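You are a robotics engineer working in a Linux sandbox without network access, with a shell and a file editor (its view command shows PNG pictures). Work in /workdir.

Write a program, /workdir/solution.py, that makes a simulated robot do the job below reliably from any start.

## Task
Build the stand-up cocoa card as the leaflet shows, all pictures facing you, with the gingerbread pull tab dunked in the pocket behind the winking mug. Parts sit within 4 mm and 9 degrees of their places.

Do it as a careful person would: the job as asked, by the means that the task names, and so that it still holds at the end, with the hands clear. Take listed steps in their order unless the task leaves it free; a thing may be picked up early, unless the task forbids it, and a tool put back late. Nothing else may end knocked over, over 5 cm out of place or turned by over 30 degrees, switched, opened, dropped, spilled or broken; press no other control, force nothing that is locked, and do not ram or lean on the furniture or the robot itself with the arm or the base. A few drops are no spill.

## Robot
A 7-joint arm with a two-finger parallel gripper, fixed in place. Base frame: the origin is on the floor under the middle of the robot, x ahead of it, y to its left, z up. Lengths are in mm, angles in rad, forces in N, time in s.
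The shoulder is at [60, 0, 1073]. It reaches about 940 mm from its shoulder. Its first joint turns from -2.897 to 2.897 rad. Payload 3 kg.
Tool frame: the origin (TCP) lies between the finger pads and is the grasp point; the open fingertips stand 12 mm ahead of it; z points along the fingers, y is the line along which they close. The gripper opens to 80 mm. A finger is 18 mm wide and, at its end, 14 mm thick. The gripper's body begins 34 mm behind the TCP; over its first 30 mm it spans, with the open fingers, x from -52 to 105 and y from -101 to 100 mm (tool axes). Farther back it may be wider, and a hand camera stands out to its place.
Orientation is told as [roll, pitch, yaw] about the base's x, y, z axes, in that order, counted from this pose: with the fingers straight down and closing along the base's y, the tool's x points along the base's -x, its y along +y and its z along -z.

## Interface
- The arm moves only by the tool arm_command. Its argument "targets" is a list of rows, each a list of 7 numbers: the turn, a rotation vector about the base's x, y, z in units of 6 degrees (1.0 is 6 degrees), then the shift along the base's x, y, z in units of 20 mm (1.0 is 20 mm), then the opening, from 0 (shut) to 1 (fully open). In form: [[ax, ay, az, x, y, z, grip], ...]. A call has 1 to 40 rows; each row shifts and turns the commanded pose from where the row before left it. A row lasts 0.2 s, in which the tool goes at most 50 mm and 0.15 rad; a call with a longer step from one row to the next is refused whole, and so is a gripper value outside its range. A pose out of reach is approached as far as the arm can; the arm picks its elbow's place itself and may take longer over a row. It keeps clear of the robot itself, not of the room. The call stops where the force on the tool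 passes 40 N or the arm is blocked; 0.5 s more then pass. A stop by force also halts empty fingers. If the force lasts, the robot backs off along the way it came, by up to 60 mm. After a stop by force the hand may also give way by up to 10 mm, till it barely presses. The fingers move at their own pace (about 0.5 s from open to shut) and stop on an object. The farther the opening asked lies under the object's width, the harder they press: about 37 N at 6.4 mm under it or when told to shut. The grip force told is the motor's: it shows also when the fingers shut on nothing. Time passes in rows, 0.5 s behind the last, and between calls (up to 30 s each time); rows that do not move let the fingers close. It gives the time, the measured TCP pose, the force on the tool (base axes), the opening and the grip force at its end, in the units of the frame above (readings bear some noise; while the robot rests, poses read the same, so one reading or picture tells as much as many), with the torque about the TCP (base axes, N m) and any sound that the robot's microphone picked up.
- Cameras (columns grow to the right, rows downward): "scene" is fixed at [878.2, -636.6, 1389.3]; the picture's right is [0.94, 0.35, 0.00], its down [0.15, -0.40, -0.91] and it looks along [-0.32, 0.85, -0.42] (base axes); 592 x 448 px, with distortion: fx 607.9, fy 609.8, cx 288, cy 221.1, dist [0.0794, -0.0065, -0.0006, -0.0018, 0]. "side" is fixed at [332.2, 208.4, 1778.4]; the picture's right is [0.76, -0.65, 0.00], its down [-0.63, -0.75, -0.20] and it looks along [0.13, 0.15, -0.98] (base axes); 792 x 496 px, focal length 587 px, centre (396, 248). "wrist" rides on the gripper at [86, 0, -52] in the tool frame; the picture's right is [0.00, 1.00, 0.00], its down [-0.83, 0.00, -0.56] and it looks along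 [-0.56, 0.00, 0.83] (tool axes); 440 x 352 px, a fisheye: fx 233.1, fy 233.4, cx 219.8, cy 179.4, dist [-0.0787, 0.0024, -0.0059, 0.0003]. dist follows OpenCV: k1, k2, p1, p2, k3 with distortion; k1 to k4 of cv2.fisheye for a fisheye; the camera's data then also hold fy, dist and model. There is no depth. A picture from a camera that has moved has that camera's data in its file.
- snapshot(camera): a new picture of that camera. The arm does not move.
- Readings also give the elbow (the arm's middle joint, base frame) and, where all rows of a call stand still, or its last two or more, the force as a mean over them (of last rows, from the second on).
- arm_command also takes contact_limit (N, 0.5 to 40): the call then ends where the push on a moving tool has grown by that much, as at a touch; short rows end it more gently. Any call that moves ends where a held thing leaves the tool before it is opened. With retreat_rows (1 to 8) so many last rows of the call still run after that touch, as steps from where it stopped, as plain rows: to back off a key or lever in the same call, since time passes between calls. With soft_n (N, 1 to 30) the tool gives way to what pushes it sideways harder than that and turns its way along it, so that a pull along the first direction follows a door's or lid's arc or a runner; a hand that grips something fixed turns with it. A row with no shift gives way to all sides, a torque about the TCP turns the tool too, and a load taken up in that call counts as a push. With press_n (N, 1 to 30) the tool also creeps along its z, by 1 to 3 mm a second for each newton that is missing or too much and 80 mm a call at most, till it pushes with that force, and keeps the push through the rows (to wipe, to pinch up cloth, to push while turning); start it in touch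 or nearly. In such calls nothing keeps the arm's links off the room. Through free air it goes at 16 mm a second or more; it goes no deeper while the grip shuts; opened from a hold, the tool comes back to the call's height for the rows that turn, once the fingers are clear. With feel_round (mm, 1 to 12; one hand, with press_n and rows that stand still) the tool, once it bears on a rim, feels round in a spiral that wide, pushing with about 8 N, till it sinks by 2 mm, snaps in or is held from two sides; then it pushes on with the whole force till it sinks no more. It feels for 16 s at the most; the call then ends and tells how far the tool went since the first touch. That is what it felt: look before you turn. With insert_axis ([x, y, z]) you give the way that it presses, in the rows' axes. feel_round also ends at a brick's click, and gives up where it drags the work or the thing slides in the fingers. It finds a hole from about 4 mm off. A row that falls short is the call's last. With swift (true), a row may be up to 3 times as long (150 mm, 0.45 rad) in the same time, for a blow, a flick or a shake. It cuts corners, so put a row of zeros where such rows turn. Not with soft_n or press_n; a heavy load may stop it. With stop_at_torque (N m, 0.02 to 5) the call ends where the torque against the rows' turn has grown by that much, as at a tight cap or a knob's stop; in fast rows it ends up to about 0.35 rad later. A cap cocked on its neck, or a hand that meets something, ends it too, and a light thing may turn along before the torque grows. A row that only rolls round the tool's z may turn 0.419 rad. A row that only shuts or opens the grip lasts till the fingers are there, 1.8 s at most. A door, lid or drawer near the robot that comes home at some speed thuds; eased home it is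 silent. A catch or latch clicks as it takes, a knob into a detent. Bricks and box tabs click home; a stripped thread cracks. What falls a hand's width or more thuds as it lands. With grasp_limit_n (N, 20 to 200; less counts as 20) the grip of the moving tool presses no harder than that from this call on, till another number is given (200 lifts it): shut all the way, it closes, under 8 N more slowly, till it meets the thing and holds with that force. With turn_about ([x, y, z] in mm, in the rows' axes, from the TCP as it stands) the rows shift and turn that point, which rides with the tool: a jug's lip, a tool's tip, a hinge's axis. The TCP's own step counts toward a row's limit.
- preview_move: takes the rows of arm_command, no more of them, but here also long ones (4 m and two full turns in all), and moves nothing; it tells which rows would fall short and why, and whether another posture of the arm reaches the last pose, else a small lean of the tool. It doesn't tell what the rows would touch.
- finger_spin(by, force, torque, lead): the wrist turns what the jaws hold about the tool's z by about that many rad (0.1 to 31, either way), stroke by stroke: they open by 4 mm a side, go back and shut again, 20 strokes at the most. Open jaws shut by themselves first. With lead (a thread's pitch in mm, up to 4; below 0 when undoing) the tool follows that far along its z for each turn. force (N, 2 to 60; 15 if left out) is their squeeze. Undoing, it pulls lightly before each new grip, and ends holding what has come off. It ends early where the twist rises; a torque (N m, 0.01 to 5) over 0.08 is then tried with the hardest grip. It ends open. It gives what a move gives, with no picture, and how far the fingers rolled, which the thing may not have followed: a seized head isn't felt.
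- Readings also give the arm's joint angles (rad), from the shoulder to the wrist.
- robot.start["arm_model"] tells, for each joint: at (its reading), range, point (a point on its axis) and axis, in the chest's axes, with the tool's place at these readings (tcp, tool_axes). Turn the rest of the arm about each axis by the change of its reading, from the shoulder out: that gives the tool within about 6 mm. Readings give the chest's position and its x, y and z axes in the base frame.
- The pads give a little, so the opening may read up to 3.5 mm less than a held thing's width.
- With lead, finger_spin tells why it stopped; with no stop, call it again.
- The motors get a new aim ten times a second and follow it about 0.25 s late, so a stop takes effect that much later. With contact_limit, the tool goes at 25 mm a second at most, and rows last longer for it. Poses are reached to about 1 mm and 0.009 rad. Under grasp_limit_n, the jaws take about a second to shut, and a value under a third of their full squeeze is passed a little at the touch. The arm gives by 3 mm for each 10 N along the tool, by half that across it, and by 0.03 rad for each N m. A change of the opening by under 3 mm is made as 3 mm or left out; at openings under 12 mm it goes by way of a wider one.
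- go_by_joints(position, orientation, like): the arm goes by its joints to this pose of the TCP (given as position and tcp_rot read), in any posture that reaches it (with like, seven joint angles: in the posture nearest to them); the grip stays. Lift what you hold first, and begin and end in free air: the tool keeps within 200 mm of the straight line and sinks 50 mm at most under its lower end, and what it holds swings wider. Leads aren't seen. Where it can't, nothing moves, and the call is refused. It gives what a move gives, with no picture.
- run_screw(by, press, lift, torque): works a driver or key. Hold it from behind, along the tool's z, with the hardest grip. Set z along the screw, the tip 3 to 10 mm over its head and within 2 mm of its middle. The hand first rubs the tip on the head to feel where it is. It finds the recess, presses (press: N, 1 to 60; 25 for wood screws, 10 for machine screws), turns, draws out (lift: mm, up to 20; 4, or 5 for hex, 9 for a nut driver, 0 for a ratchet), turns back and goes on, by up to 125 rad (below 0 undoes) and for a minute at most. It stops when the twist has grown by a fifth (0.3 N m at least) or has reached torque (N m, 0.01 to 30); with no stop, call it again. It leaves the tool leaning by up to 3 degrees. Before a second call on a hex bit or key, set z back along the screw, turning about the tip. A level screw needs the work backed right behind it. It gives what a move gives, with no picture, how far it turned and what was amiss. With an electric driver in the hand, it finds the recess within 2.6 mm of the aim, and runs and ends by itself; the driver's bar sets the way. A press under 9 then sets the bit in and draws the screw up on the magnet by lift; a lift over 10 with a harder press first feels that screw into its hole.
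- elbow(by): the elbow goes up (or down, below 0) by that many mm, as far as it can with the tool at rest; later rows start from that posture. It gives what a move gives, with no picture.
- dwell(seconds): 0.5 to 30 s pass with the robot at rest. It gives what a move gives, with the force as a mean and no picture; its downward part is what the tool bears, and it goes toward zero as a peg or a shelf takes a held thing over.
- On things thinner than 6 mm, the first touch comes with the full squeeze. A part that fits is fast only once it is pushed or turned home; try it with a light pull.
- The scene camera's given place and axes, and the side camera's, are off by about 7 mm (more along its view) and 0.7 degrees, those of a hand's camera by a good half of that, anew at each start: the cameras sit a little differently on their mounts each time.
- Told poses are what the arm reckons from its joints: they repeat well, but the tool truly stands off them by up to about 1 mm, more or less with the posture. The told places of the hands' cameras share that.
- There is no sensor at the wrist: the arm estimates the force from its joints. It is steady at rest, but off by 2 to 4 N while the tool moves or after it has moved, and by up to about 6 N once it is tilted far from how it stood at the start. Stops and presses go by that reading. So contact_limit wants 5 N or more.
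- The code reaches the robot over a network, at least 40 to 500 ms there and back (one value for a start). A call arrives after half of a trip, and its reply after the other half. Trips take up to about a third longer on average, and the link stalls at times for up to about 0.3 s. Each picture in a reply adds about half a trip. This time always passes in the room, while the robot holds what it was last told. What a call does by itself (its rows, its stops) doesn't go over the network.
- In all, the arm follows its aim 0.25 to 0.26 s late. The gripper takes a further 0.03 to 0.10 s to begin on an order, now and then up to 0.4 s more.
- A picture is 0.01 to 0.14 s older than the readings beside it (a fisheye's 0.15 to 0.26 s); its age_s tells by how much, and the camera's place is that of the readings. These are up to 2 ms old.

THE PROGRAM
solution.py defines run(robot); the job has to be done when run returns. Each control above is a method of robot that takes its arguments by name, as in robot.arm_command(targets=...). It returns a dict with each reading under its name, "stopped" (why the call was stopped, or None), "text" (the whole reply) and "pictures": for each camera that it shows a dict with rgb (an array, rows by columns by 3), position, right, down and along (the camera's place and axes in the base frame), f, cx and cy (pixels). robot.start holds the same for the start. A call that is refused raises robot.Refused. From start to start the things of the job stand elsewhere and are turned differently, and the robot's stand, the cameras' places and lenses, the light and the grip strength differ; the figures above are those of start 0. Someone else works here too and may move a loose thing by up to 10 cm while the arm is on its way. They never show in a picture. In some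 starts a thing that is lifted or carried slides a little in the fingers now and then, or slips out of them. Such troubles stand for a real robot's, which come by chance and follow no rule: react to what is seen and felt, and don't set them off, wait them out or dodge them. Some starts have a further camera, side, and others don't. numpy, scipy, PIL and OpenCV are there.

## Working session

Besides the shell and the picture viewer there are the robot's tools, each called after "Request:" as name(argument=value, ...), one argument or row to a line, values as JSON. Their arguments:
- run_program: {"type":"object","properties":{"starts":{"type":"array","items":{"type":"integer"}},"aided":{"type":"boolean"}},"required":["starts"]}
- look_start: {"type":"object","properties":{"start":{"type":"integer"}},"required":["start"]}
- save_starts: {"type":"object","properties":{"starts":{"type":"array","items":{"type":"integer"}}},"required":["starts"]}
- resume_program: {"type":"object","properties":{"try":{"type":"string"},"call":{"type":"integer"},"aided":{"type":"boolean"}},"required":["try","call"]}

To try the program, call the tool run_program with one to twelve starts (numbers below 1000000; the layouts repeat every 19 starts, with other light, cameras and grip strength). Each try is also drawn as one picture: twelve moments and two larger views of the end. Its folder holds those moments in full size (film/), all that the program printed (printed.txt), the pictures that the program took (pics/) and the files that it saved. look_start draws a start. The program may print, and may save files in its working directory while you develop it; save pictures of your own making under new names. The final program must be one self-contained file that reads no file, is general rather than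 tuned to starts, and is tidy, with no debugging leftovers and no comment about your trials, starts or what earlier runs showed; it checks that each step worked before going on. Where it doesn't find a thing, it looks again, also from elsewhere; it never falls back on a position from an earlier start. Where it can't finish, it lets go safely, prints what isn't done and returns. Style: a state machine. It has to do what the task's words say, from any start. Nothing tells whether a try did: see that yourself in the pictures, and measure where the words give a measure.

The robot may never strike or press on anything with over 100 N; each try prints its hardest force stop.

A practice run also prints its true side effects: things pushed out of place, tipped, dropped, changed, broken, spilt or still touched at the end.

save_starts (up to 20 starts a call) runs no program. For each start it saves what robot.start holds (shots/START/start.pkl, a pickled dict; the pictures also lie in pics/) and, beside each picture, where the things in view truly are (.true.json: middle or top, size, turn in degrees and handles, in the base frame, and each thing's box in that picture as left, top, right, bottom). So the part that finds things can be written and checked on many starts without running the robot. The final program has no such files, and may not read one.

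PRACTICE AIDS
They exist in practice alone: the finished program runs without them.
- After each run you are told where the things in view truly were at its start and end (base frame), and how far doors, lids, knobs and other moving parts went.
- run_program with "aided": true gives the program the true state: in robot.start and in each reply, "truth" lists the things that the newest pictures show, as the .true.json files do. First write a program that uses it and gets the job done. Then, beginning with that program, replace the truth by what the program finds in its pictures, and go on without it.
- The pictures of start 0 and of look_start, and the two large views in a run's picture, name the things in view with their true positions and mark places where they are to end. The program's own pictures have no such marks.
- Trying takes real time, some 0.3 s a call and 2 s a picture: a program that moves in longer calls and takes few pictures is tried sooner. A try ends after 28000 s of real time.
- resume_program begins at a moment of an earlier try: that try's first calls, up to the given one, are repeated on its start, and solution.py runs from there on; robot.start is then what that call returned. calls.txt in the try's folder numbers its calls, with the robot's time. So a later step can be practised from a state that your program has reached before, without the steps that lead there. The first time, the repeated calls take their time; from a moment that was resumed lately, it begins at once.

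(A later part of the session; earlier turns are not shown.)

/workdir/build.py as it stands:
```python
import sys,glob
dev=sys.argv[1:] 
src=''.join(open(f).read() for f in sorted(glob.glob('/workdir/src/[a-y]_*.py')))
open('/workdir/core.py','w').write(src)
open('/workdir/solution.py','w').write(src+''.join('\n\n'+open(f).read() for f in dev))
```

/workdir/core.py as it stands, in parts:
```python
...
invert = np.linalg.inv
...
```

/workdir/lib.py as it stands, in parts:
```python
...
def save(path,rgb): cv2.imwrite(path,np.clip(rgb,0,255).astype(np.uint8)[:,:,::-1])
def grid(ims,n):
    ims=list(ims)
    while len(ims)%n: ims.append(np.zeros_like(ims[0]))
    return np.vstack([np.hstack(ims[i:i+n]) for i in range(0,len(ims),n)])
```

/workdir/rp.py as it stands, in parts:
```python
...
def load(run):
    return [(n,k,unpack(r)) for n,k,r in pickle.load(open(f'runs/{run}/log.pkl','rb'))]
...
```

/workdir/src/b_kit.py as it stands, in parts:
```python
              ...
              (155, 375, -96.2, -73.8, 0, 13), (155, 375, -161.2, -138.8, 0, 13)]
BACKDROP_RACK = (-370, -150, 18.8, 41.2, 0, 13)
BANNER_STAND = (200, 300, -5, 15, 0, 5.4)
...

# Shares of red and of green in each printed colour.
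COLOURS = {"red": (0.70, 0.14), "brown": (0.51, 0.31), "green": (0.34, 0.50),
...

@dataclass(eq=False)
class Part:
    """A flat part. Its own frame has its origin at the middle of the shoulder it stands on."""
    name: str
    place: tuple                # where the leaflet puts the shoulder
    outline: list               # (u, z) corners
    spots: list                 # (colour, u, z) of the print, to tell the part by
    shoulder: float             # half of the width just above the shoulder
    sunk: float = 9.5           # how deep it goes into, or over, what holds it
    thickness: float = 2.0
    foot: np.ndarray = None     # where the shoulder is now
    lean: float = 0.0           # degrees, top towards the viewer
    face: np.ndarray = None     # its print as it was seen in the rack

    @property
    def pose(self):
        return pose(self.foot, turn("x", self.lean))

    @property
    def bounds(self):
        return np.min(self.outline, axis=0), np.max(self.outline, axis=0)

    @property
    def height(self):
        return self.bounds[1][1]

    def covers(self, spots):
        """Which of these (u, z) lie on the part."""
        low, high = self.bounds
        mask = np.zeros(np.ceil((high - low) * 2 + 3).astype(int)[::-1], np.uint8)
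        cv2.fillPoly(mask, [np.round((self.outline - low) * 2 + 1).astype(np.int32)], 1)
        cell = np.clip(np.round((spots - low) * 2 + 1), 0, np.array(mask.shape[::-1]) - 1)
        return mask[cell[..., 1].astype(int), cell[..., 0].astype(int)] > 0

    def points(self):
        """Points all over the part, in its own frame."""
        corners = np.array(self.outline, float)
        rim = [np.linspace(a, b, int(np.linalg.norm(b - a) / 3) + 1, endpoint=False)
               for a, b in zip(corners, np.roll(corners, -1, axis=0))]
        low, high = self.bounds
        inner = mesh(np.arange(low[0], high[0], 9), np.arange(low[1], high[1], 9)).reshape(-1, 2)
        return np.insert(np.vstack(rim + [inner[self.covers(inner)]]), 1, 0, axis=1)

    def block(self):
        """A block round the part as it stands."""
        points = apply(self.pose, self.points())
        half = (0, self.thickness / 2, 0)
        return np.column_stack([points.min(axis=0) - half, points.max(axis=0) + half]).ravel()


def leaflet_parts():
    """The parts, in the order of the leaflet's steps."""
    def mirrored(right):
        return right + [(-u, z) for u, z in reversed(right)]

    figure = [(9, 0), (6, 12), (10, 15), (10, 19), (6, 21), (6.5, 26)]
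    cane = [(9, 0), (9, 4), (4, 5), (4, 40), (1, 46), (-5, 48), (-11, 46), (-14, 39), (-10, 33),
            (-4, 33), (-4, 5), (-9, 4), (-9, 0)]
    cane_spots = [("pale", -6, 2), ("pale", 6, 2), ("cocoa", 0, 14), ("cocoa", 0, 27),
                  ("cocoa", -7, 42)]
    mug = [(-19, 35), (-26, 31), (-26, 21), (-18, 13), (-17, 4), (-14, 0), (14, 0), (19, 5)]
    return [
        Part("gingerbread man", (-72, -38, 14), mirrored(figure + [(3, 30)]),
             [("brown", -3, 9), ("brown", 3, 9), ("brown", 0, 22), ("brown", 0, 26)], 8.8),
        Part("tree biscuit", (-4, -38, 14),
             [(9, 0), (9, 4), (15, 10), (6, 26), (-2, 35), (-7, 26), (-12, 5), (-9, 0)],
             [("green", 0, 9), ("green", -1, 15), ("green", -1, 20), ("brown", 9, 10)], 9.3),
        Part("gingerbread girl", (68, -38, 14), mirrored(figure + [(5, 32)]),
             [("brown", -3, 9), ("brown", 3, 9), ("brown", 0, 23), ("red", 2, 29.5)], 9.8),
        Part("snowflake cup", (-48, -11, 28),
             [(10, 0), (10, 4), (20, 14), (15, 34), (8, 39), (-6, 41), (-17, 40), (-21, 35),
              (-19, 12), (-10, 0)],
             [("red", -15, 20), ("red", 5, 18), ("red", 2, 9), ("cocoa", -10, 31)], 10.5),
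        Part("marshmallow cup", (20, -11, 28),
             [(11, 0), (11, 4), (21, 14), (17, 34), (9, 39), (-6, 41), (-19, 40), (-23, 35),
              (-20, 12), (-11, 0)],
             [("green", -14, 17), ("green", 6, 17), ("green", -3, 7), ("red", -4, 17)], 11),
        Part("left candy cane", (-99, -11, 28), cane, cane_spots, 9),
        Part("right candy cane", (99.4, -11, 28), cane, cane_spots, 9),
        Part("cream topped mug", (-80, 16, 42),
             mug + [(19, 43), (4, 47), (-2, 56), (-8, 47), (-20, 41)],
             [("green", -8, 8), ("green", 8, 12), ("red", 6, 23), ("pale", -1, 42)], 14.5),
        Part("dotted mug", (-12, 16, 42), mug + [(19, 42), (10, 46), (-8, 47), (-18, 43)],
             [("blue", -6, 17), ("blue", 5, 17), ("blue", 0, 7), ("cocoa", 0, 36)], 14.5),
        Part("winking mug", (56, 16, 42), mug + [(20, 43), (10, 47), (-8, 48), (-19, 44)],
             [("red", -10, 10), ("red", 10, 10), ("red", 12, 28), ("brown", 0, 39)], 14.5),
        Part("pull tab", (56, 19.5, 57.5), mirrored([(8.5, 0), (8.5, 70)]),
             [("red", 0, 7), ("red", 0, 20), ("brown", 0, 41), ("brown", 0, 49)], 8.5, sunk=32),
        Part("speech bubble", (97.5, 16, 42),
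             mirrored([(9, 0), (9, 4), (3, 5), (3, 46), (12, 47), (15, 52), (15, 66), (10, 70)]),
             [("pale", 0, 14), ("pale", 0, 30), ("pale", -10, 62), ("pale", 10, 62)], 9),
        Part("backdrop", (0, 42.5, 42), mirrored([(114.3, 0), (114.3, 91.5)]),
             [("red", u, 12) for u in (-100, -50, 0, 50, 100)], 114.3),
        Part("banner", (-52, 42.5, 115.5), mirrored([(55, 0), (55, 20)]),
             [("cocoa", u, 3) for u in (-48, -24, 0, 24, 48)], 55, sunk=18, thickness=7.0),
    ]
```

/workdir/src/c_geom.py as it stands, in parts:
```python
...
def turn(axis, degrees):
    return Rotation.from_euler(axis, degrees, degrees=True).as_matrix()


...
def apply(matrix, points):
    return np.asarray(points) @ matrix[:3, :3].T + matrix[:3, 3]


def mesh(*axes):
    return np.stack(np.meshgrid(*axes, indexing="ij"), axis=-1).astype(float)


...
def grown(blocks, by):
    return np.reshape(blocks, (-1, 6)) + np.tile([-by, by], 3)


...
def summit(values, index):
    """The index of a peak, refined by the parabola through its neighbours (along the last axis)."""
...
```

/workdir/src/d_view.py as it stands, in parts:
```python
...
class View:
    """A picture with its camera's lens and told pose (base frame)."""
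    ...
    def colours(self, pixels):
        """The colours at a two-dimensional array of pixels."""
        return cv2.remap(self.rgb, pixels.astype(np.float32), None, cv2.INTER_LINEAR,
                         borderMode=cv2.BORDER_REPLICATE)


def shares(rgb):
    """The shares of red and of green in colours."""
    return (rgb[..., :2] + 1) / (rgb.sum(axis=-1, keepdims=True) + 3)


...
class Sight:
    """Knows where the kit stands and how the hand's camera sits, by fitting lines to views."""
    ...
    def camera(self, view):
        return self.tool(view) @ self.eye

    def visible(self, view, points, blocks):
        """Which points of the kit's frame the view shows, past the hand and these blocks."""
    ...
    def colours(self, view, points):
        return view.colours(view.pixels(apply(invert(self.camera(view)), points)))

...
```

View /workdir/v/a.png

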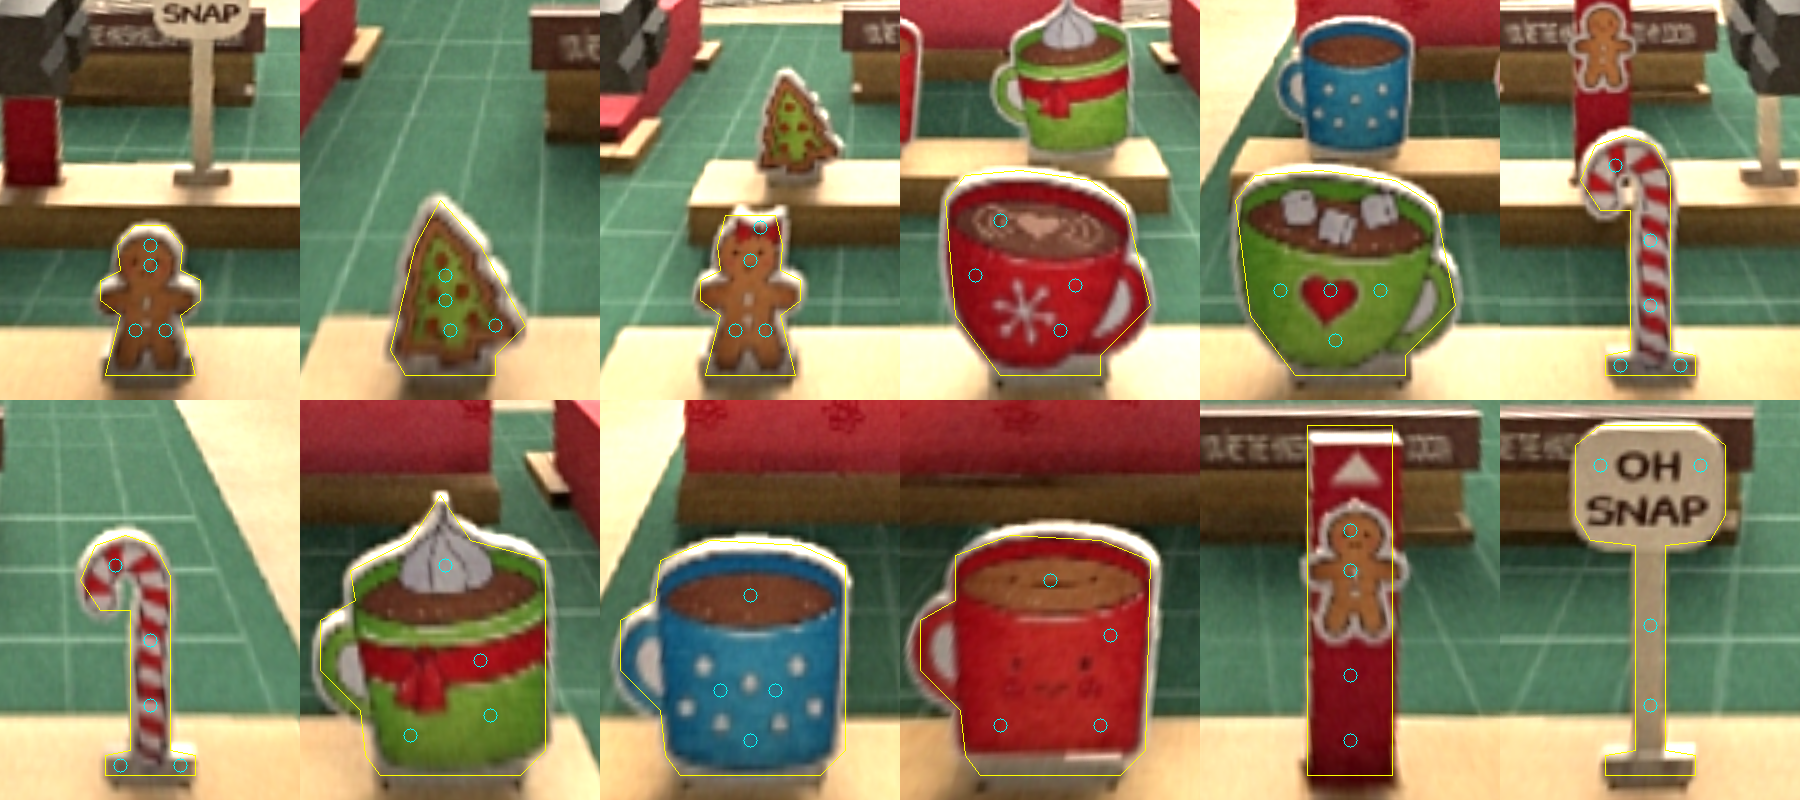

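```bash
cd /workdir && python3 - <<'E'
p='src/b_kit.py';s=open(p).read()
a=s.index('# Shares of red');b=s.index('@dataclass')
s=s[:a]+'''# The shares of red and of green in each printed colour.
COLOURS = {"red": (0.73, 0.13), "pink": (0.54, 0.24), "brown": (0.51, 0.31), "green": (0.38, 0.47),
           "blue": (0.15, 0.39), "pale": (0.38, 0.34), "striped": (0.43, 0.30)}


'''+s[b:]
s=s.replace('''("cocoa", 0, 14), ("cocoa", 0, 27),
                  ("cocoa", -7, 42)]''','''("striped", 0, 20), ("pink", -7, 42)]''')
s=s.replace('("brown", 0, 22), ("brown", 0, 26)]','("brown", -1, 25), ("brown", 2, 25)]')
s=s.replace('("brown", 0, 23), ("red", 2, 29.5)]','("pink", -1, 28.5), ("pink", 4, 28)]')
s=s.replace('("cocoa",','("brown",')
s=s.replace('''    thickness: float = 2.0
    foot: np.ndarray = None     # where the shoulder is now
    lean: float = 0.0           # degrees, top towards the viewer
    face: np.ndarray = None     # its print as it was seen in the rack

    @property
    def pose(self):
        return pose(self.foot, turn("x", self.lean))
''','''    pivot: float = -4.7         # the height about which it rocks there
    thickness: float = 2.0
    foot: np.ndarray = None     # where the shoulder is now
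    lean: float = 0.0           # degrees, top towards the viewer
    portrait: object = None     # the view that it was found in
    face: tuple = None          # its print as that view shows it, and where it does

    def pose_at(self, foot, lean):
        pivot = np.array([0, 0, self.pivot])
        return pose(foot + pivot, turn("x", lean)) @ pose(-pivot)

    @property
    def pose(self):
        return self.pose_at(self.foot, self.lean)
''')
s=s.replace('55, sunk=18, thickness=7.0),','55,\n             sunk=18, pivot=12, thickness=7.0),')
s=s.replace('''    def points(self):
        """Points all over the part, in its own frame."""
        corners = np.array(self.outline, float)
        rim = [np.linspace(a, b, int(np.linalg.norm(b - a) / 3) + 1, endpoint=False)
               for a, b in zip(corners, np.roll(corners, -1, axis=0))]
        low, high = self.bounds
        inner = mesh(np.arange(low[0], high[0], 9), np.arange(low[1], high[1], 9)).reshape(-1, 2)
        return np.insert(np.vstack(rim + [inner[self.covers(inner)]]), 1, 0, axis=1)
''','''    def rim(self):
        """Points along the outline, in the part's frame."""
        corners = np.insert(np.array(self.outline, float), 1, 0, axis=1)
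        return np.vstack([np.linspace(a, b, int(np.linalg.norm(b - a) / 2) + 1, endpoint=False)
                          for a, b in zip(corners, np.roll(corners, -1, axis=0))])

    def points(self):
        """Points all over the part, in its own frame."""
        low, high = self.bounds
        inner = mesh(np.arange(low[0], high[0], 8), [0], np.arange(0, high[1], 8)).reshape(-1, 3)
        return np.vstack([self.rim(), inner[self.covers(inner[:, ::2])]])
''')
s=s.replace("points = apply(self.pose, self.points())\n        half","points = apply(self.pose, self.rim())\n        half")
open(p,'w').write(s)
p='src/c_geom.py';s=open(p).read()
s=s.replace('''def mesh(''','''def shifted(matrix, by):
    return pose(by) @ matrix


def blend(start, end, share):
    swing = Rotation.from_matrix(end[:3, :3] @ start[:3, :3].T).as_rotvec()
    return pose(start[:3, 3] + share * (end - start)[:3, 3],
                Rotation.from_rotvec(share * swing).as_matrix() @ start[:3, :3])


def mesh(''')
open(p,'w').write(s)
E
cat > src/e_parts.py <<'E'
# --------------------------------------------------------------------------------------------
# Finding and measuring the parts
# --------------------------------------------------------------------------------------------

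GRAIN = 0.5     # mm per cell of a picture laid into a part's plane


def elevation(sight, view, plane, us, zs, blocks=()):
    """The view laid into the u-z plane of a pose: colours by (u, z), and which of them show."""
    points = apply(plane, mesh(us, [0], zs)[:, 0])
    seen = sight.visible(view, points.reshape(-1, 3), grown(blocks, 0))
    return sight.colours(view, points), seen.reshape(points.shape[:2])


def likeness(part, picture, seen):
    """For each u of a rack's elevation: how much it looks as if the part stood there, 0 to 1,
    and how sharply both ends of its shoulder show."""
    cells = np.arange(len(picture))

    def at(values, u):
        return np.interp(cells + u / GRAIN, cells, values, left=0, right=0)

    smooth = shares(cv2.GaussianBlur(picture, None, 1 / GRAIN))
    fits = []
    for colour, u, z in part.spots:
        row = int(z / GRAIN)
        fit = np.exp(-((smooth[:, row] - COLOURS[colour]) ** 2).sum(axis=1) / (2 * 0.08 ** 2))
        fits.append(at(np.where(seen[:, row], fit, 0.5), u))
    band = slice(int(1 / GRAIN), int(3.5 / GRAIN))
    slope = gaussian_filter1d(np.log(picture[:, band].mean(axis=1) + 20), 1 / GRAIN, axis=0, order=1)
    steps = np.linalg.norm(slope, axis=1) * seen[:, band].all(axis=1) / GRAIN
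    left, right = at(steps, -part.shoulder), at(steps, part.shoulder)
    print_fit = (np.mean(fits, axis=0) + np.min(fits, axis=0)) / 2
    return print_fit * np.tanh(np.minimum(left, right) / 0.06), left + right


def find_parts(sight, rows, parts):
    """Sets the foot of each part that is found along the rows: (u from, u to, v, z, views)."""
    stands = []
    for left, right, v, z, views in rows:
        us, zs = np.arange(left - 30, right + 30, GRAIN), np.arange(0, 70, GRAIN)
        nearest = np.argmin([np.abs(us - sight.camera(view)[0, 3]) for view in views], axis=0)
        pictures = [elevation(sight, view, pose((0, v, z)), us, zs) for view in views]
        scores, sharpness = np.array([
            np.choose(nearest, [likeness(part, *picture) for picture in pictures])
            for part in parts]).transpose(1, 0, 2)
        best = scores.max(axis=0) * (us > left) * (us < right)
        while best.max() > 0.2:
            off = np.abs(us - us[best.argmax()])
            cells = summit(sharpness, (sharpness * (off <= 3)).argmax(axis=1))
            stands.append((scores[:, off <= 3].max(axis=1), us[0] + cells * GRAIN, v, z,
                           views[nearest[best.argmax()]]))
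            best[off < 18] = 0
    for part in parts:
        part.foot = None
    scores = np.reshape([stand[0] for stand in stands], (-1, len(parts)))
    for stand, k in zip(*linear_sum_assignment(scores, maximize=True)):
        _, us, v, z, view = stands[stand]
        if scores[stand, k] > 0.35:
            parts[k].foot, parts[k].lean = np.array([us[k], v, z]), 0.0
            parts[k].portrait, parts[k].face = view, None
    return scores


def measure_lean(sight, view, part):
    """The lean at which the part's white top edge lies in a view from above; None if nowhere."""
    rim = part.rim()
    rim = rim[rim[:, 2] > part.height - (1 if part.shoulder > 20 else 6)]
    rim[:, 1] = 1 - part.thickness / 2
    arm_length = part.height - part.pivot
    offsets = np.arange(-0.15 * arm_length - 5, 0.15 * arm_length + 5, 0.25)
    points = np.stack([apply(part.pose_at(part.foot, np.degrees(offset / arm_length)), rim)
                       for offset in offsets])
    seen = sight.visible(view, points.reshape(-1, 3), grown([], 0)).reshape(points.shape[:2])
    white = np.log(sight.colours(view, points).min(axis=2) + 20)
    ridge = (white[10:-10] - np.maximum(white[:-20], white[20:])) * (seen[:-20] & seen[20:])
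    ridge = gaussian_filter1d(ridge.sum(axis=1) / max(seen.sum(axis=1).max(), 1), 2)
    if ridge.max() < 0.12:
        return None
    return np.degrees((offsets[10] + 0.25 * summit(ridge, ridge.argmax())) / arm_length)


def face_plane(part):
    return part.pose @ pose((0, 1 - part.thickness / 2, 0))


def face_grid(part, margin=0):
    low, high = part.bounds
    return (np.arange(low[0] - margin, high[0] + margin + GRAIN / 2, GRAIN),
            np.arange(-margin, high[1] + 2 + margin + GRAIN / 2, GRAIN))


def learn_face(sight, part):
    us, zs = face_grid(part)
    picture, seen = elevation(sight, part.portrait, face_plane(part), us, zs)
    part.face = picture, seen & (part.covers(mesh(us, zs)) | part.covers(mesh(us, zs - 1.5)))


def match_face(sight, view, part, blocks, margin=14):
    """How far (u, z) the part's print lies off where it's thought to be, and how well it matches."""
    template, mask = part.face
    picture, seen = elevation(sight, view, face_plane(part), *face_grid(part, margin), blocks)
    edge = int(margin / GRAIN)
    mask = mask & seen[edge:edge + len(mask), edge:edge + mask.shape[1]]
    if mask.sum() * GRAIN ** 2 < 100:
        return np.zeros(2), 0.0
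    picture, template = (cv2.GaussianBlur(np.sqrt(item), None, 0.6 / GRAIN) for item in (picture, template))
    scores = np.nan_to_num(cv2.matchTemplate(picture, template, cv2.TM_CCOEFF_NORMED,
                                             mask=mask.astype(np.uint8)), posinf=0, neginf=0)
    i, j = np.unravel_index(scores.argmax(), scores.shape)
    return np.array([summit(scores[:, j], i), summit(scores[i], j)]) * GRAIN - margin, scores.max()


E
python3 build.py && cat > t11.py <<'E'
from rp import *
D=pickle.load(open('sv.pkl','rb'))
T=np.array([290,185,185,-200,-330,236.7,340,-185,-335,-258,237,290,-260,250])
for s,(S,vs) in D.items():
    parts=leaflet_parts();t=time.time()
    rows=[(-375,-155,-70,13,vs[4:6]),(-375,-155,-150,13,vs[6:8]),(155,375,-150,13,vs[9:11]),(155,375,-85,13,vs[11:13]),(-370,-150,30,13,vs[3:4]),(200,300,5,22,vs[13:14])]
    sc=find_parts(S,rows,parts)
    print(s,'%.1f'%(time.time()-t),np.array([p.foot[0] if p.foot is not None else np.nan for p in parts])-T)
    if s in(9,11):print(sc)
E
python3 t11.py
```

```text
3 1.5 [-0.22 -1.01 -0.19  1.31  1.06  0.33 -0.07  0.03 -0.12  1.27  0.09 -0.22   nan  0.08]
9 1.5 [  -0.38   -0.74   -0.36     nan    0.5   103.15 -103.05   -0.05    0.08    0.42    0.13   -0.43   -2.13    0.84]
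[[0.   0.02 0.   0.07 0.   0.07 0.07 0.02 0.89 0.12 0.02 0.15 0.   0.05]
 [0.   0.   0.   0.12 0.07 0.1  0.1  0.13 0.12 0.86 0.13 0.   0.02 0.16]
 [0.14 0.13 0.01 0.09 0.82 0.14 0.14 0.76 0.1  0.02 0.1  0.12 0.   0.15]
 [0.08 0.25 0.11 0.05 0.08 0.23 0.23 0.21 0.09 0.04 0.04 0.4  0.   0.  ]
 [0.16 0.3  0.17 0.11 0.2  0.27 0.27 0.11 0.04 0.02 0.01 0.27 0.   0.  ]
 [0.02 0.05 0.03 0.01 0.03 0.04 0.04 0.03 0.02 0.   0.   0.02 0.   0.27]
 [0.01 0.02 0.01 0.   0.01 0.01 0.01 0.01 0.01 0.   0.   0.01 0.   0.2 ]
 [0.24 0.19 0.15 0.06 0.92 0.27 0.27 0.35 0.   0.02 0.01 0.49 0.   0.01]
 [0.49 0.01 0.36 0.22 0.05 0.12 0.12 0.05 0.   0.08 0.33 0.44 0.   0.03]
 [0.01 0.02 0.01 0.   0.02 0.02 0.02 0.02 0.02 0.01 0.01 0.03 0.   0.4 ]
 [0.01 0.04 0.01 0.01 0.02 0.04 0.04 0.23 0.1  0.04 0.01 0.06 0.   0.  ]
 [0.96 0.04 0.28 0.1  0.06 0.24 0.24 0.05 0.01 0.01 0.04 0.54 0.   0.03]
 [0.95 0.04 0.87 0.09 0.05 0.29 0.29 0.05 0.01 0.01 0.08 0.41 0.   0.12]
 [0.48 0.14 0.35 0.05 0.11 0.95 0.95 0.06 0.04 0.02 0.11 0.47 0.   0.54]
 [0.06 0.21 0.06 0.   0.12 0.32 0.32 0.14 0.05 0.   0.11 0.41 0.   0.  ]
 [0.52 0.13 0.3  0.01 0.09 0.97 0.97 0.02 0.01 0.01 0.11 0.44 0.   0.06]
 [0.34 0.3  0.13 0.   0.11 0.34 0.34 0.03 0.02 0.01 0.1  0.96 0.01 0.25]
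 [0.6  0.92 0.24 0.01 0.08 0.26 0.26 0.05 0.   0.   0.   0.43 0.   0.14]
 [0.   0.12 0.08 0.19 0.14 0.08 0.08 0.02 0.02 0.02 0.8  0.22 0.   0.14]
 [0.11 0.3  0.1  0.   0.11 0.25 0.25 0.09 0.05 0.   0.   0.17 0.   0.  ]
 [0.01 0.   0.03 0.08 0.02 0.02 0.02 0.02 0.   0.12 0.08 0.   0.45 0.14]
 [0.02 0.01 0.06 0.05 0.02 0.03 0.03 0.01 0.   0.06 0.04 0.   0.   0.38]
 [0.02 0.   0.05 0.08 0.02 0.04 0.04 0.02 0.   0.08 0.07 0.   0.03 0.31]
 [0.02 0.   0.04 0.04 0.01 0.05 0.05 0.01 0.   0.06 0.06 0.   0.   0.29]
 [0.02 0.   0.06 0.13 0.02 0.05 0.05 0.06 0.01 0.21 0.11 0.   0.   0.  ]
 [0.   0.   0.01 0.11 0.04 0.01 0.01 0.06 0.   0.2  0.08 0.04 0.   0.  ]
 [0.08 0.1  0.1  0.   0.06 0.22 0.22 0.15 0.01 0.   0.03 0.1  0.   0.56]
 [0.12 0.13 0.09 0.   0.04 0.3  0.3  0.07 0.   0.   0.04 0.47 0.   0.07]
 [0.13 0.19 0.12 0.   0.08 0.33 0.33 0.14 0.01 0.   0.05 0.07 0.   0.  ]
 [0.16 0.11 0.14 0.   0.05 0.22 0.22 0.13 0.   0.   0.04 0.32 0.   0.  ]
 [0.19 0.16 0.19 0.   0.07 0.26 0.26 0.13 0.01 0.   0.05 0.14 0.   0.  ]]
11 1.5 [  -0.46   -0.53   -0.31    1.52    1.05    0.22   -0.04   -0.02    0.61   -0.55   -0.01   -0.41     nan -450.  ]
[[0.   0.02 0.   0.03 0.   0.04 0.04 0.01 0.97 0.1  0.03 0.1  0.   0.07]
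 [0.18 0.14 0.01 0.07 0.84 0.15 0.15 0.9  0.07 0.02 0.12 0.2  0.   0.15]
 [0.01 0.   0.02 0.07 0.06 0.13 0.13 0.1  0.12 0.87 0.13 0.   0.03 0.22]
 [0.05 0.19 0.05 0.03 0.08 0.16 0.16 0.2  0.08 0.04 0.05 0.31 0.   0.  ]
 [0.14 0.25 0.12 0.09 0.22 0.26 0.26 0.08 0.02 0.   0.01 0.24 0.   0.  ]
 [0.14 0.19 0.09 0.03 0.92 0.21 0.21 0.33 0.01 0.01 0.01 0.52 0.   0.01]
 [0.24 0.09 0.13 0.82 0.02 0.13 0.13 0.12 0.   0.13 0.34 0.32 0.   0.01]
 [0.   0.01 0.   0.   0.01 0.02 0.02 0.01 0.01 0.   0.   0.03 0.01 0.3 ]
 [0.01 0.03 0.01 0.01 0.05 0.04 0.04 0.22 0.08 0.02 0.01 0.06 0.   0.  ]
 [0.97 0.08 0.95 0.08 0.05 0.32 0.32 0.05 0.01 0.01 0.12 0.53 0.   0.04]
 [0.95 0.07 0.27 0.09 0.06 0.33 0.33 0.06 0.02 0.02 0.02 0.68 0.   0.11]
 [0.3  0.12 0.19 0.03 0.08 0.84 0.84 0.04 0.02 0.01 0.1  0.57 0.   0.4 ]
 [0.05 0.17 0.05 0.   0.11 0.28 0.28 0.12 0.06 0.   0.07 0.37 0.   0.  ]
 [0.23 0.29 0.09 0.   0.09 0.33 0.33 0.07 0.04 0.01 0.06 1.   0.01 0.08]
 [0.02 0.11 0.05 0.24 0.16 0.06 0.06 0.04 0.02 0.02 0.95 0.28 0.   0.09]
 [0.46 0.92 0.2  0.   0.1  0.27 0.27 0.04 0.   0.   0.   0.35 0.   0.13]
 [0.36 0.13 0.22 0.   0.08 0.9  0.9  0.02 0.02 0.01 0.1  0.46 0.   0.03]
 [0.12 0.28 0.11 0.   0.1  0.22 0.22 0.06 0.04 0.   0.   0.1  0.   0.  ]
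 [0.01 0.03 0.02 0.   0.09 0.04 0.04 0.2  0.12 0.03 0.01 0.07 0.   0.  ]
 [0.07 0.01 0.11 0.02 0.   0.07 0.07 0.   0.01 0.04 0.03 0.   0.   0.46]
 [0.06 0.01 0.09 0.03 0.   0.07 0.07 0.   0.01 0.03 0.05 0.   0.   0.43]
 [0.01 0.   0.02 0.11 0.03 0.05 0.05 0.03 0.   0.06 0.08 0.   0.   0.37]
 [0.04 0.01 0.06 0.11 0.02 0.05 0.05 0.01 0.   0.05 0.05 0.   0.02 0.32]
 [0.05 0.01 0.08 0.04 0.01 0.05 0.05 0.01 0.02 0.06 0.03 0.   0.   0.25]
 [0.08 0.01 0.15 0.1  0.01 0.07 0.07 0.01 0.01 0.1  0.12 0.   0.16 0.23]
 [0.02 0.01 0.05 0.07 0.02 0.04 0.04 0.04 0.   0.11 0.04 0.   0.   0.29]
 [0.1  0.17 0.1  0.   0.09 0.36 0.36 0.14 0.01 0.01 0.06 0.51 0.   0.  ]
 [0.08 0.18 0.08 0.   0.08 0.36 0.36 0.16 0.01 0.01 0.05 0.5  0.   0.09]
 [0.09 0.14 0.08 0.   0.08 0.33 0.33 0.14 0.01 0.01 0.03 0.47 0.   0.12]
 [0.07 0.19 0.07 0.   0.07 0.33 0.33 0.11 0.01 0.   0.03 0.46 0.   0.  ]]
13 1.6 [  -0.52   -0.74   -0.32    1.19    1.16  103.16 -103.01    0.39    0.3     0.35    0.02   -0.47     nan -450.09]
16 1.5 [-0.57 -0.67 -0.41   nan  0.58  0.26 -0.06  0.02  0.33  0.93  0.02 -0.4   0.7  -0.19]
2 1.5 [  -0.29   -4.     -0.07    1.38    0.89    0.19   -0.17    0.13    0.21    0.5     0.09   -0.22   -0.93 -513.05]
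```

```bash
cd /workdir && cat > t12.py <<'E'
from rp import *
D=pickle.load(open('sv.pkl','rb'))
W=[(10,290,-150,13),(12,185,-85,13),(9,185,-150,13),(7,-200,-150,13),(6,-330,-150,13),(9,236.7,-150,13),(5,-185,-70,13),(4,-335,-70,13),(5,-258,-70,13),(12,237,-85,13),(11,290,-85,13)]
ims=[]
for (k,u,v,z) in W:
    col=[]
    for s in (9,11,2):
        S,vs=D[s]
        im=S.colours(vs[k],mesh(u+np.arange(-20,20,.14),[v],z+np.arange(8,-4,-.14))[:,0].transpose(1,0,2))*1.4
        for a in range(-15,16,5): cv2.line(im,(int((a+20)/.14),75),(int((a+20)/.14),90),(255,0,0),1)
        cv2.line(im,(0,int(8/.14)),(20,int(8/.14)),(255,0,0),1)
        col.append(im)
    ims.append(np.vstack(col))
g=grid(ims,6)
b=np.hstack([D[s][1][3].rgb for s in (3,11,2)])
b=np.hstack([b,np.zeros((352,g.shape[1]-b.shape[1],3))])
save('v/a.png',np.vstack([g,b]))
E
python3 t12.py
```

```text
(no output)
```

View /workdir/v/a.png

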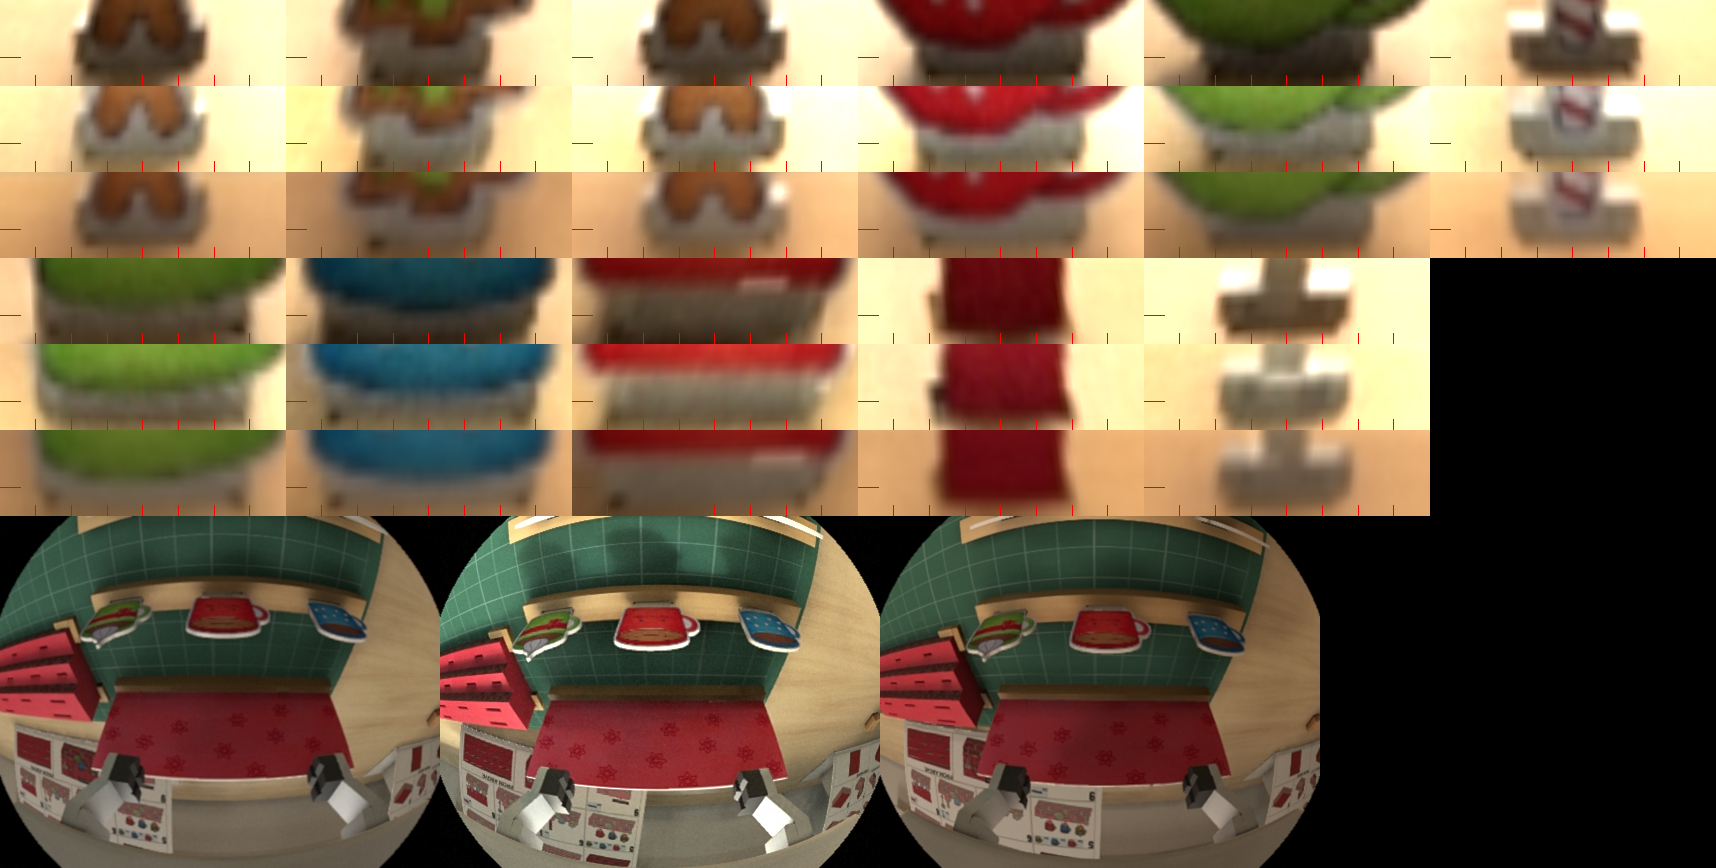

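```bash
cd /workdir && cat > t12.py <<'E'
from rp import *
import ba,lib
D=pickle.load(open('sv.pkl','rb'))
S,vs=D[11]
a=S.colours(vs[3],mesh(np.arange(-390,-130,.2),[30],np.arange(50,-12,-.2))[:,0].transpose(1,0,2))*1.6
for z in range(-10,50,5): cv2.line(a,(0,int((50-z)*5)),(20 if z%10 else 40,int((50-z)*5)),(255,255,0),1)
for u in range(-390,-130,10): cv2.line(a,((u+390)*5,0),((u+390)*5,12),(255,255,0),1)
L=pickle.load(open('runs/005_start0/log.pkl','rb'))
S=Sight(None);ims=[a]
for k in (91,88,94):
    r=L[k][2];v=View(L[k][1],r['width'])
    tool=pose(r['position'],Rotation.from_euler('xyz',r['tcp_rot']).as_matrix()@np.diag([-1.,1,-1]))
    S.mount=invert(tool)@v.told;S.mount_error=np.array([-0.31,-0.49,-0.59,3.63,-1.67,-4.4]);S.kit=pose([522.76,481.37,741],K)
    print(S.fit([v],(5,3,2),False),v.drift,S.camera(v)[:3,3])
    b=S.colours(v,mesh(np.arange(-390,-130,.2),np.arange(55,5,-.2),[13])[:,:,0].transpose(1,0,2))*1.5
    for z in range(10,55,5): cv2.line(b,(0,int((55-z)*5)),(20 if z%10 else 40,int((55-z)*5)),(255,255,0),1)
    ims.append(b)
save('v/a.png',np.vstack(ims))
E
python3 t12.py
```

```text
0.8055739880557399 [-0.18  0.17 -0.25 -1.13 -0.71 -0.23] [-172.22   31.81  285.6 ]
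0.851145038167939 [ 0.05  0.15  0.09 -0.34  0.11  0.03] [-172.52   27.03  176.73]
0.6605960264900662 [-0.16  0.26  0.08 -0.5  -0.37  0.31] [ 86.31  42.67 210.4 ]
```

View /workdir/v/a.png

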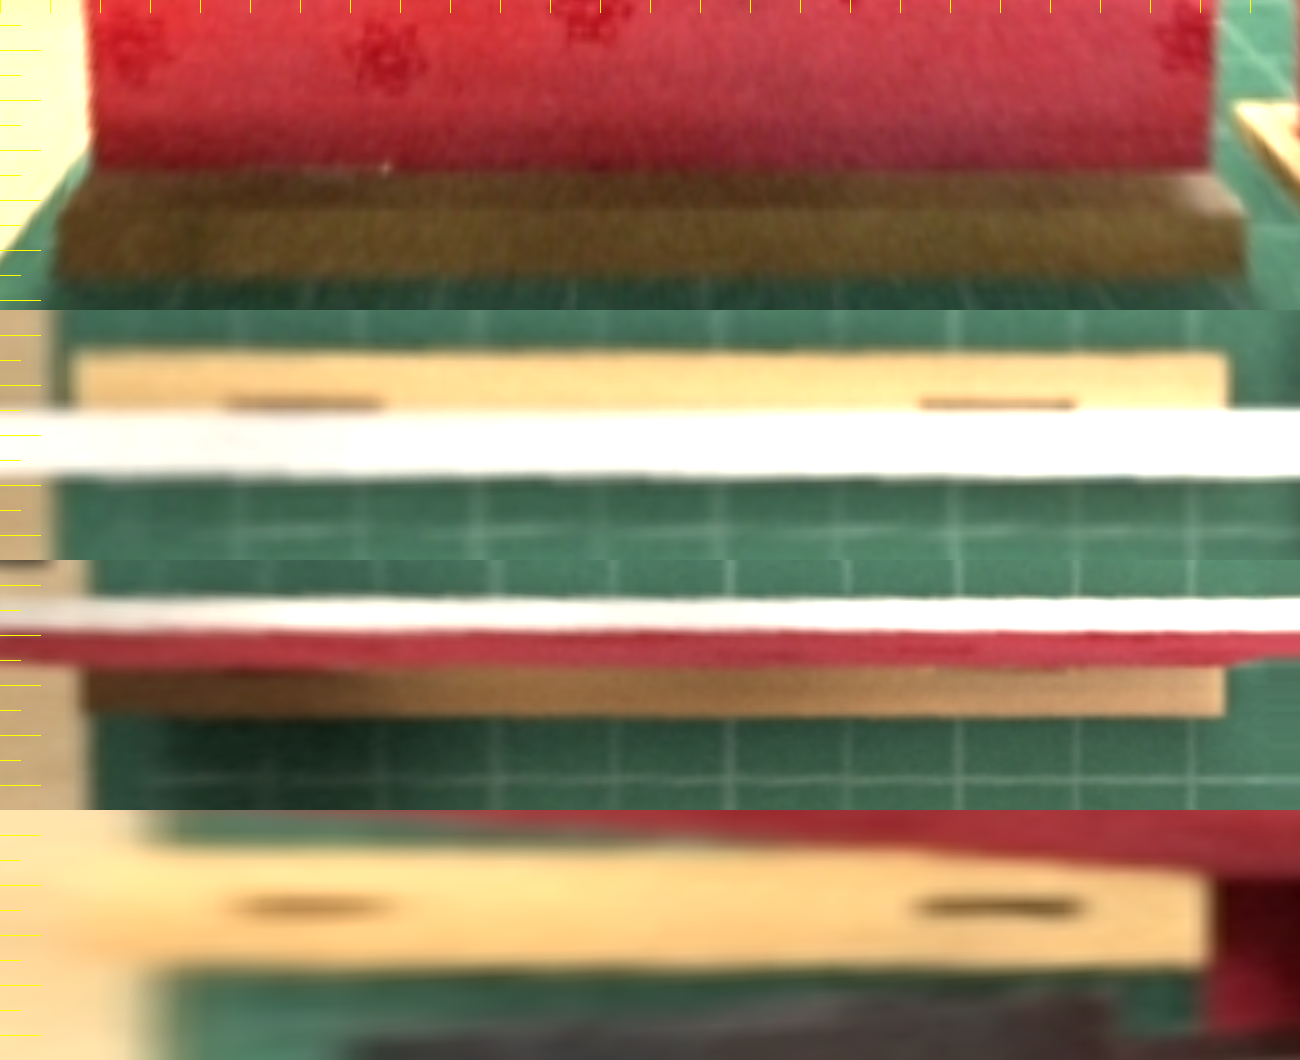

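```bash
cd /workdir && python3 - <<'E'
p='src/b_kit.py';s=open(p).read()
s=s.replace("BACKDROP_RACK = (-370, -150, 18.8, 41.2, 0, 13)","BACKDROP_RACK = (-375, -145, 23.8, 46.2, 0, 13)")
s=s.replace('("brown", 2, 25)], 8.8)','("brown", 2, 25)], 9)').replace('("brown", 9, 10)], 9.3)','("brown", 9, 10)], 9)')
s=s.replace('31)], 10.5)','31)], 12)').replace('17)], 11)','17)], 12)').replace('], 14.5)','], 15)')
s=s.replace('"red": (0.73, 0.13)','"red": (0.68, 0.16)')
s=s.replace('''    def covers(self''','''    @property
    def long(self):
        return self.shoulder > 20

    def covers(self''')
open(p,'w').write(s)
p='src/e_parts.py';s=open(p).read()
s=s.replace('''def likeness(part, picture, seen):''','''def likeness(part, picture, seen, zs):''')
s=s.replace("smooth = shares(cv2.GaussianBlur(picture, None, 1 / GRAIN))","smooth = np.clip(shares(cv2.GaussianBlur(picture, None, 1 / GRAIN)), (0.15, 0.16), 0.68)")
s=s.replace("row = int(z / GRAIN)","row = np.searchsorted(zs, z)")
s=s.replace("band = slice(int(1 / GRAIN), int(3.5 / GRAIN))","band = np.abs(zs - 10) < 7 if part.long else np.abs(zs) < 1.6")
s=s.replace("np.arange(0, 70, GRAIN)","np.arange(-3, 70, GRAIN)").replace("likeness(part, *picture)","likeness(part, *picture, zs)")
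s=s.replace("(1 if part.shoulder > 20 else 6)","(1 if part.long else 6)")
open(p,'w').write(s)
E
python3 build.py && cat > t11.py <<'E'
from rp import *
D=pickle.load(open('sv.pkl','rb'))
T=np.array([290,185,185,-200,-330,237,340,-185,-335,-258,237,290,-260,250])
for s,(S,vs) in D.items():
    parts=leaflet_parts();t=time.time()
    rows=[(-375,-155,-70,13,vs[4:6]),(-375,-155,-150,13,vs[6:8]),(155,375,-150,13,vs[9:11]),(155,375,-85,13,vs[11:13])]
    sc=find_parts(S,rows,parts[:12])
    b=find_parts(S,[(-375,-145,35,13,vs[3:4])],parts[12:13]).max(),find_parts(S,[(200,300,5,22,vs[13:14])],parts[13:]).max()
    print(s,np.array([p.foot[0] if p.foot is not None else np.nan for p in parts])-T)
    print('    ',sc.max(0),np.array(b),np.sort(sc.max(1))[::-1][12:14])
E
python3 t11.py
```

```text
3 [-0.46 -0.68 -0.38 -0.18 -0.4   0.06 -0.04 -0.07 -0.28 -0.73  0.31 -0.46 -0.28 -0.06]
     [0.99 0.94 0.97 0.87 0.9  0.91 0.91 0.91 0.95 0.88 0.99 1.  ] [0.6  0.48] [0.32 0.28]
9 [  -0.55   -0.48   -0.35   -0.17   -0.18  102.87 -103.01    0.01   -0.21   -0.62    0.21   -0.52   -0.33   -1.02]
     [0.96 0.92 0.87 0.97 0.98 0.97 0.97 0.96 0.89 0.97 0.98 0.96] [0.82 0.56] [0.36 0.31]
11 [  -0.61   -0.35   -0.4    -0.14   -0.06  103.01 -102.96   -0.03    0.07   -0.59    0.37   -0.57   -0.41    0.55]
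     [0.98 0.95 0.95 0.86 0.94 0.9  0.9  0.91 0.97 1.   0.94 1.  ] [0.5  0.38] [0.36 0.32]
13 [  -0.63   -0.58   -0.45   -0.27    0.07  102.86 -102.95   -0.     -0.21   -0.53    0.05   -0.5    -0.55   -1.23]
     [0.99 0.95 0.95 0.91 0.98 0.97 0.97 0.94 0.95 0.88 1.   0.99] [0.67 0.5 ] [0.45 0.33]
16 [-0.54 -0.54 -0.45 -0.3  -0.44  0.   -0.09  0.04 -0.23 -0.9  -0.09 -0.57 -0.26 -0.17]
     [0.97 0.92 0.92 0.96 0.98 0.97 0.97 0.95 0.89 0.9  0.98 0.95] [0.82 0.58] [0.43 0.31]
2 [  -0.53   -0.17   -0.14   -0.     -0.03  102.85 -102.99   -0.1    -0.12    0.      0.33   -0.37   -0.33   -0.45]
     [0.95 0.82 0.91 0.93 0.97 0.97 0.97 0.94 0.87 0.57 0.99 0.96] [0.69 0.5 ] [0.39 0.26]
```

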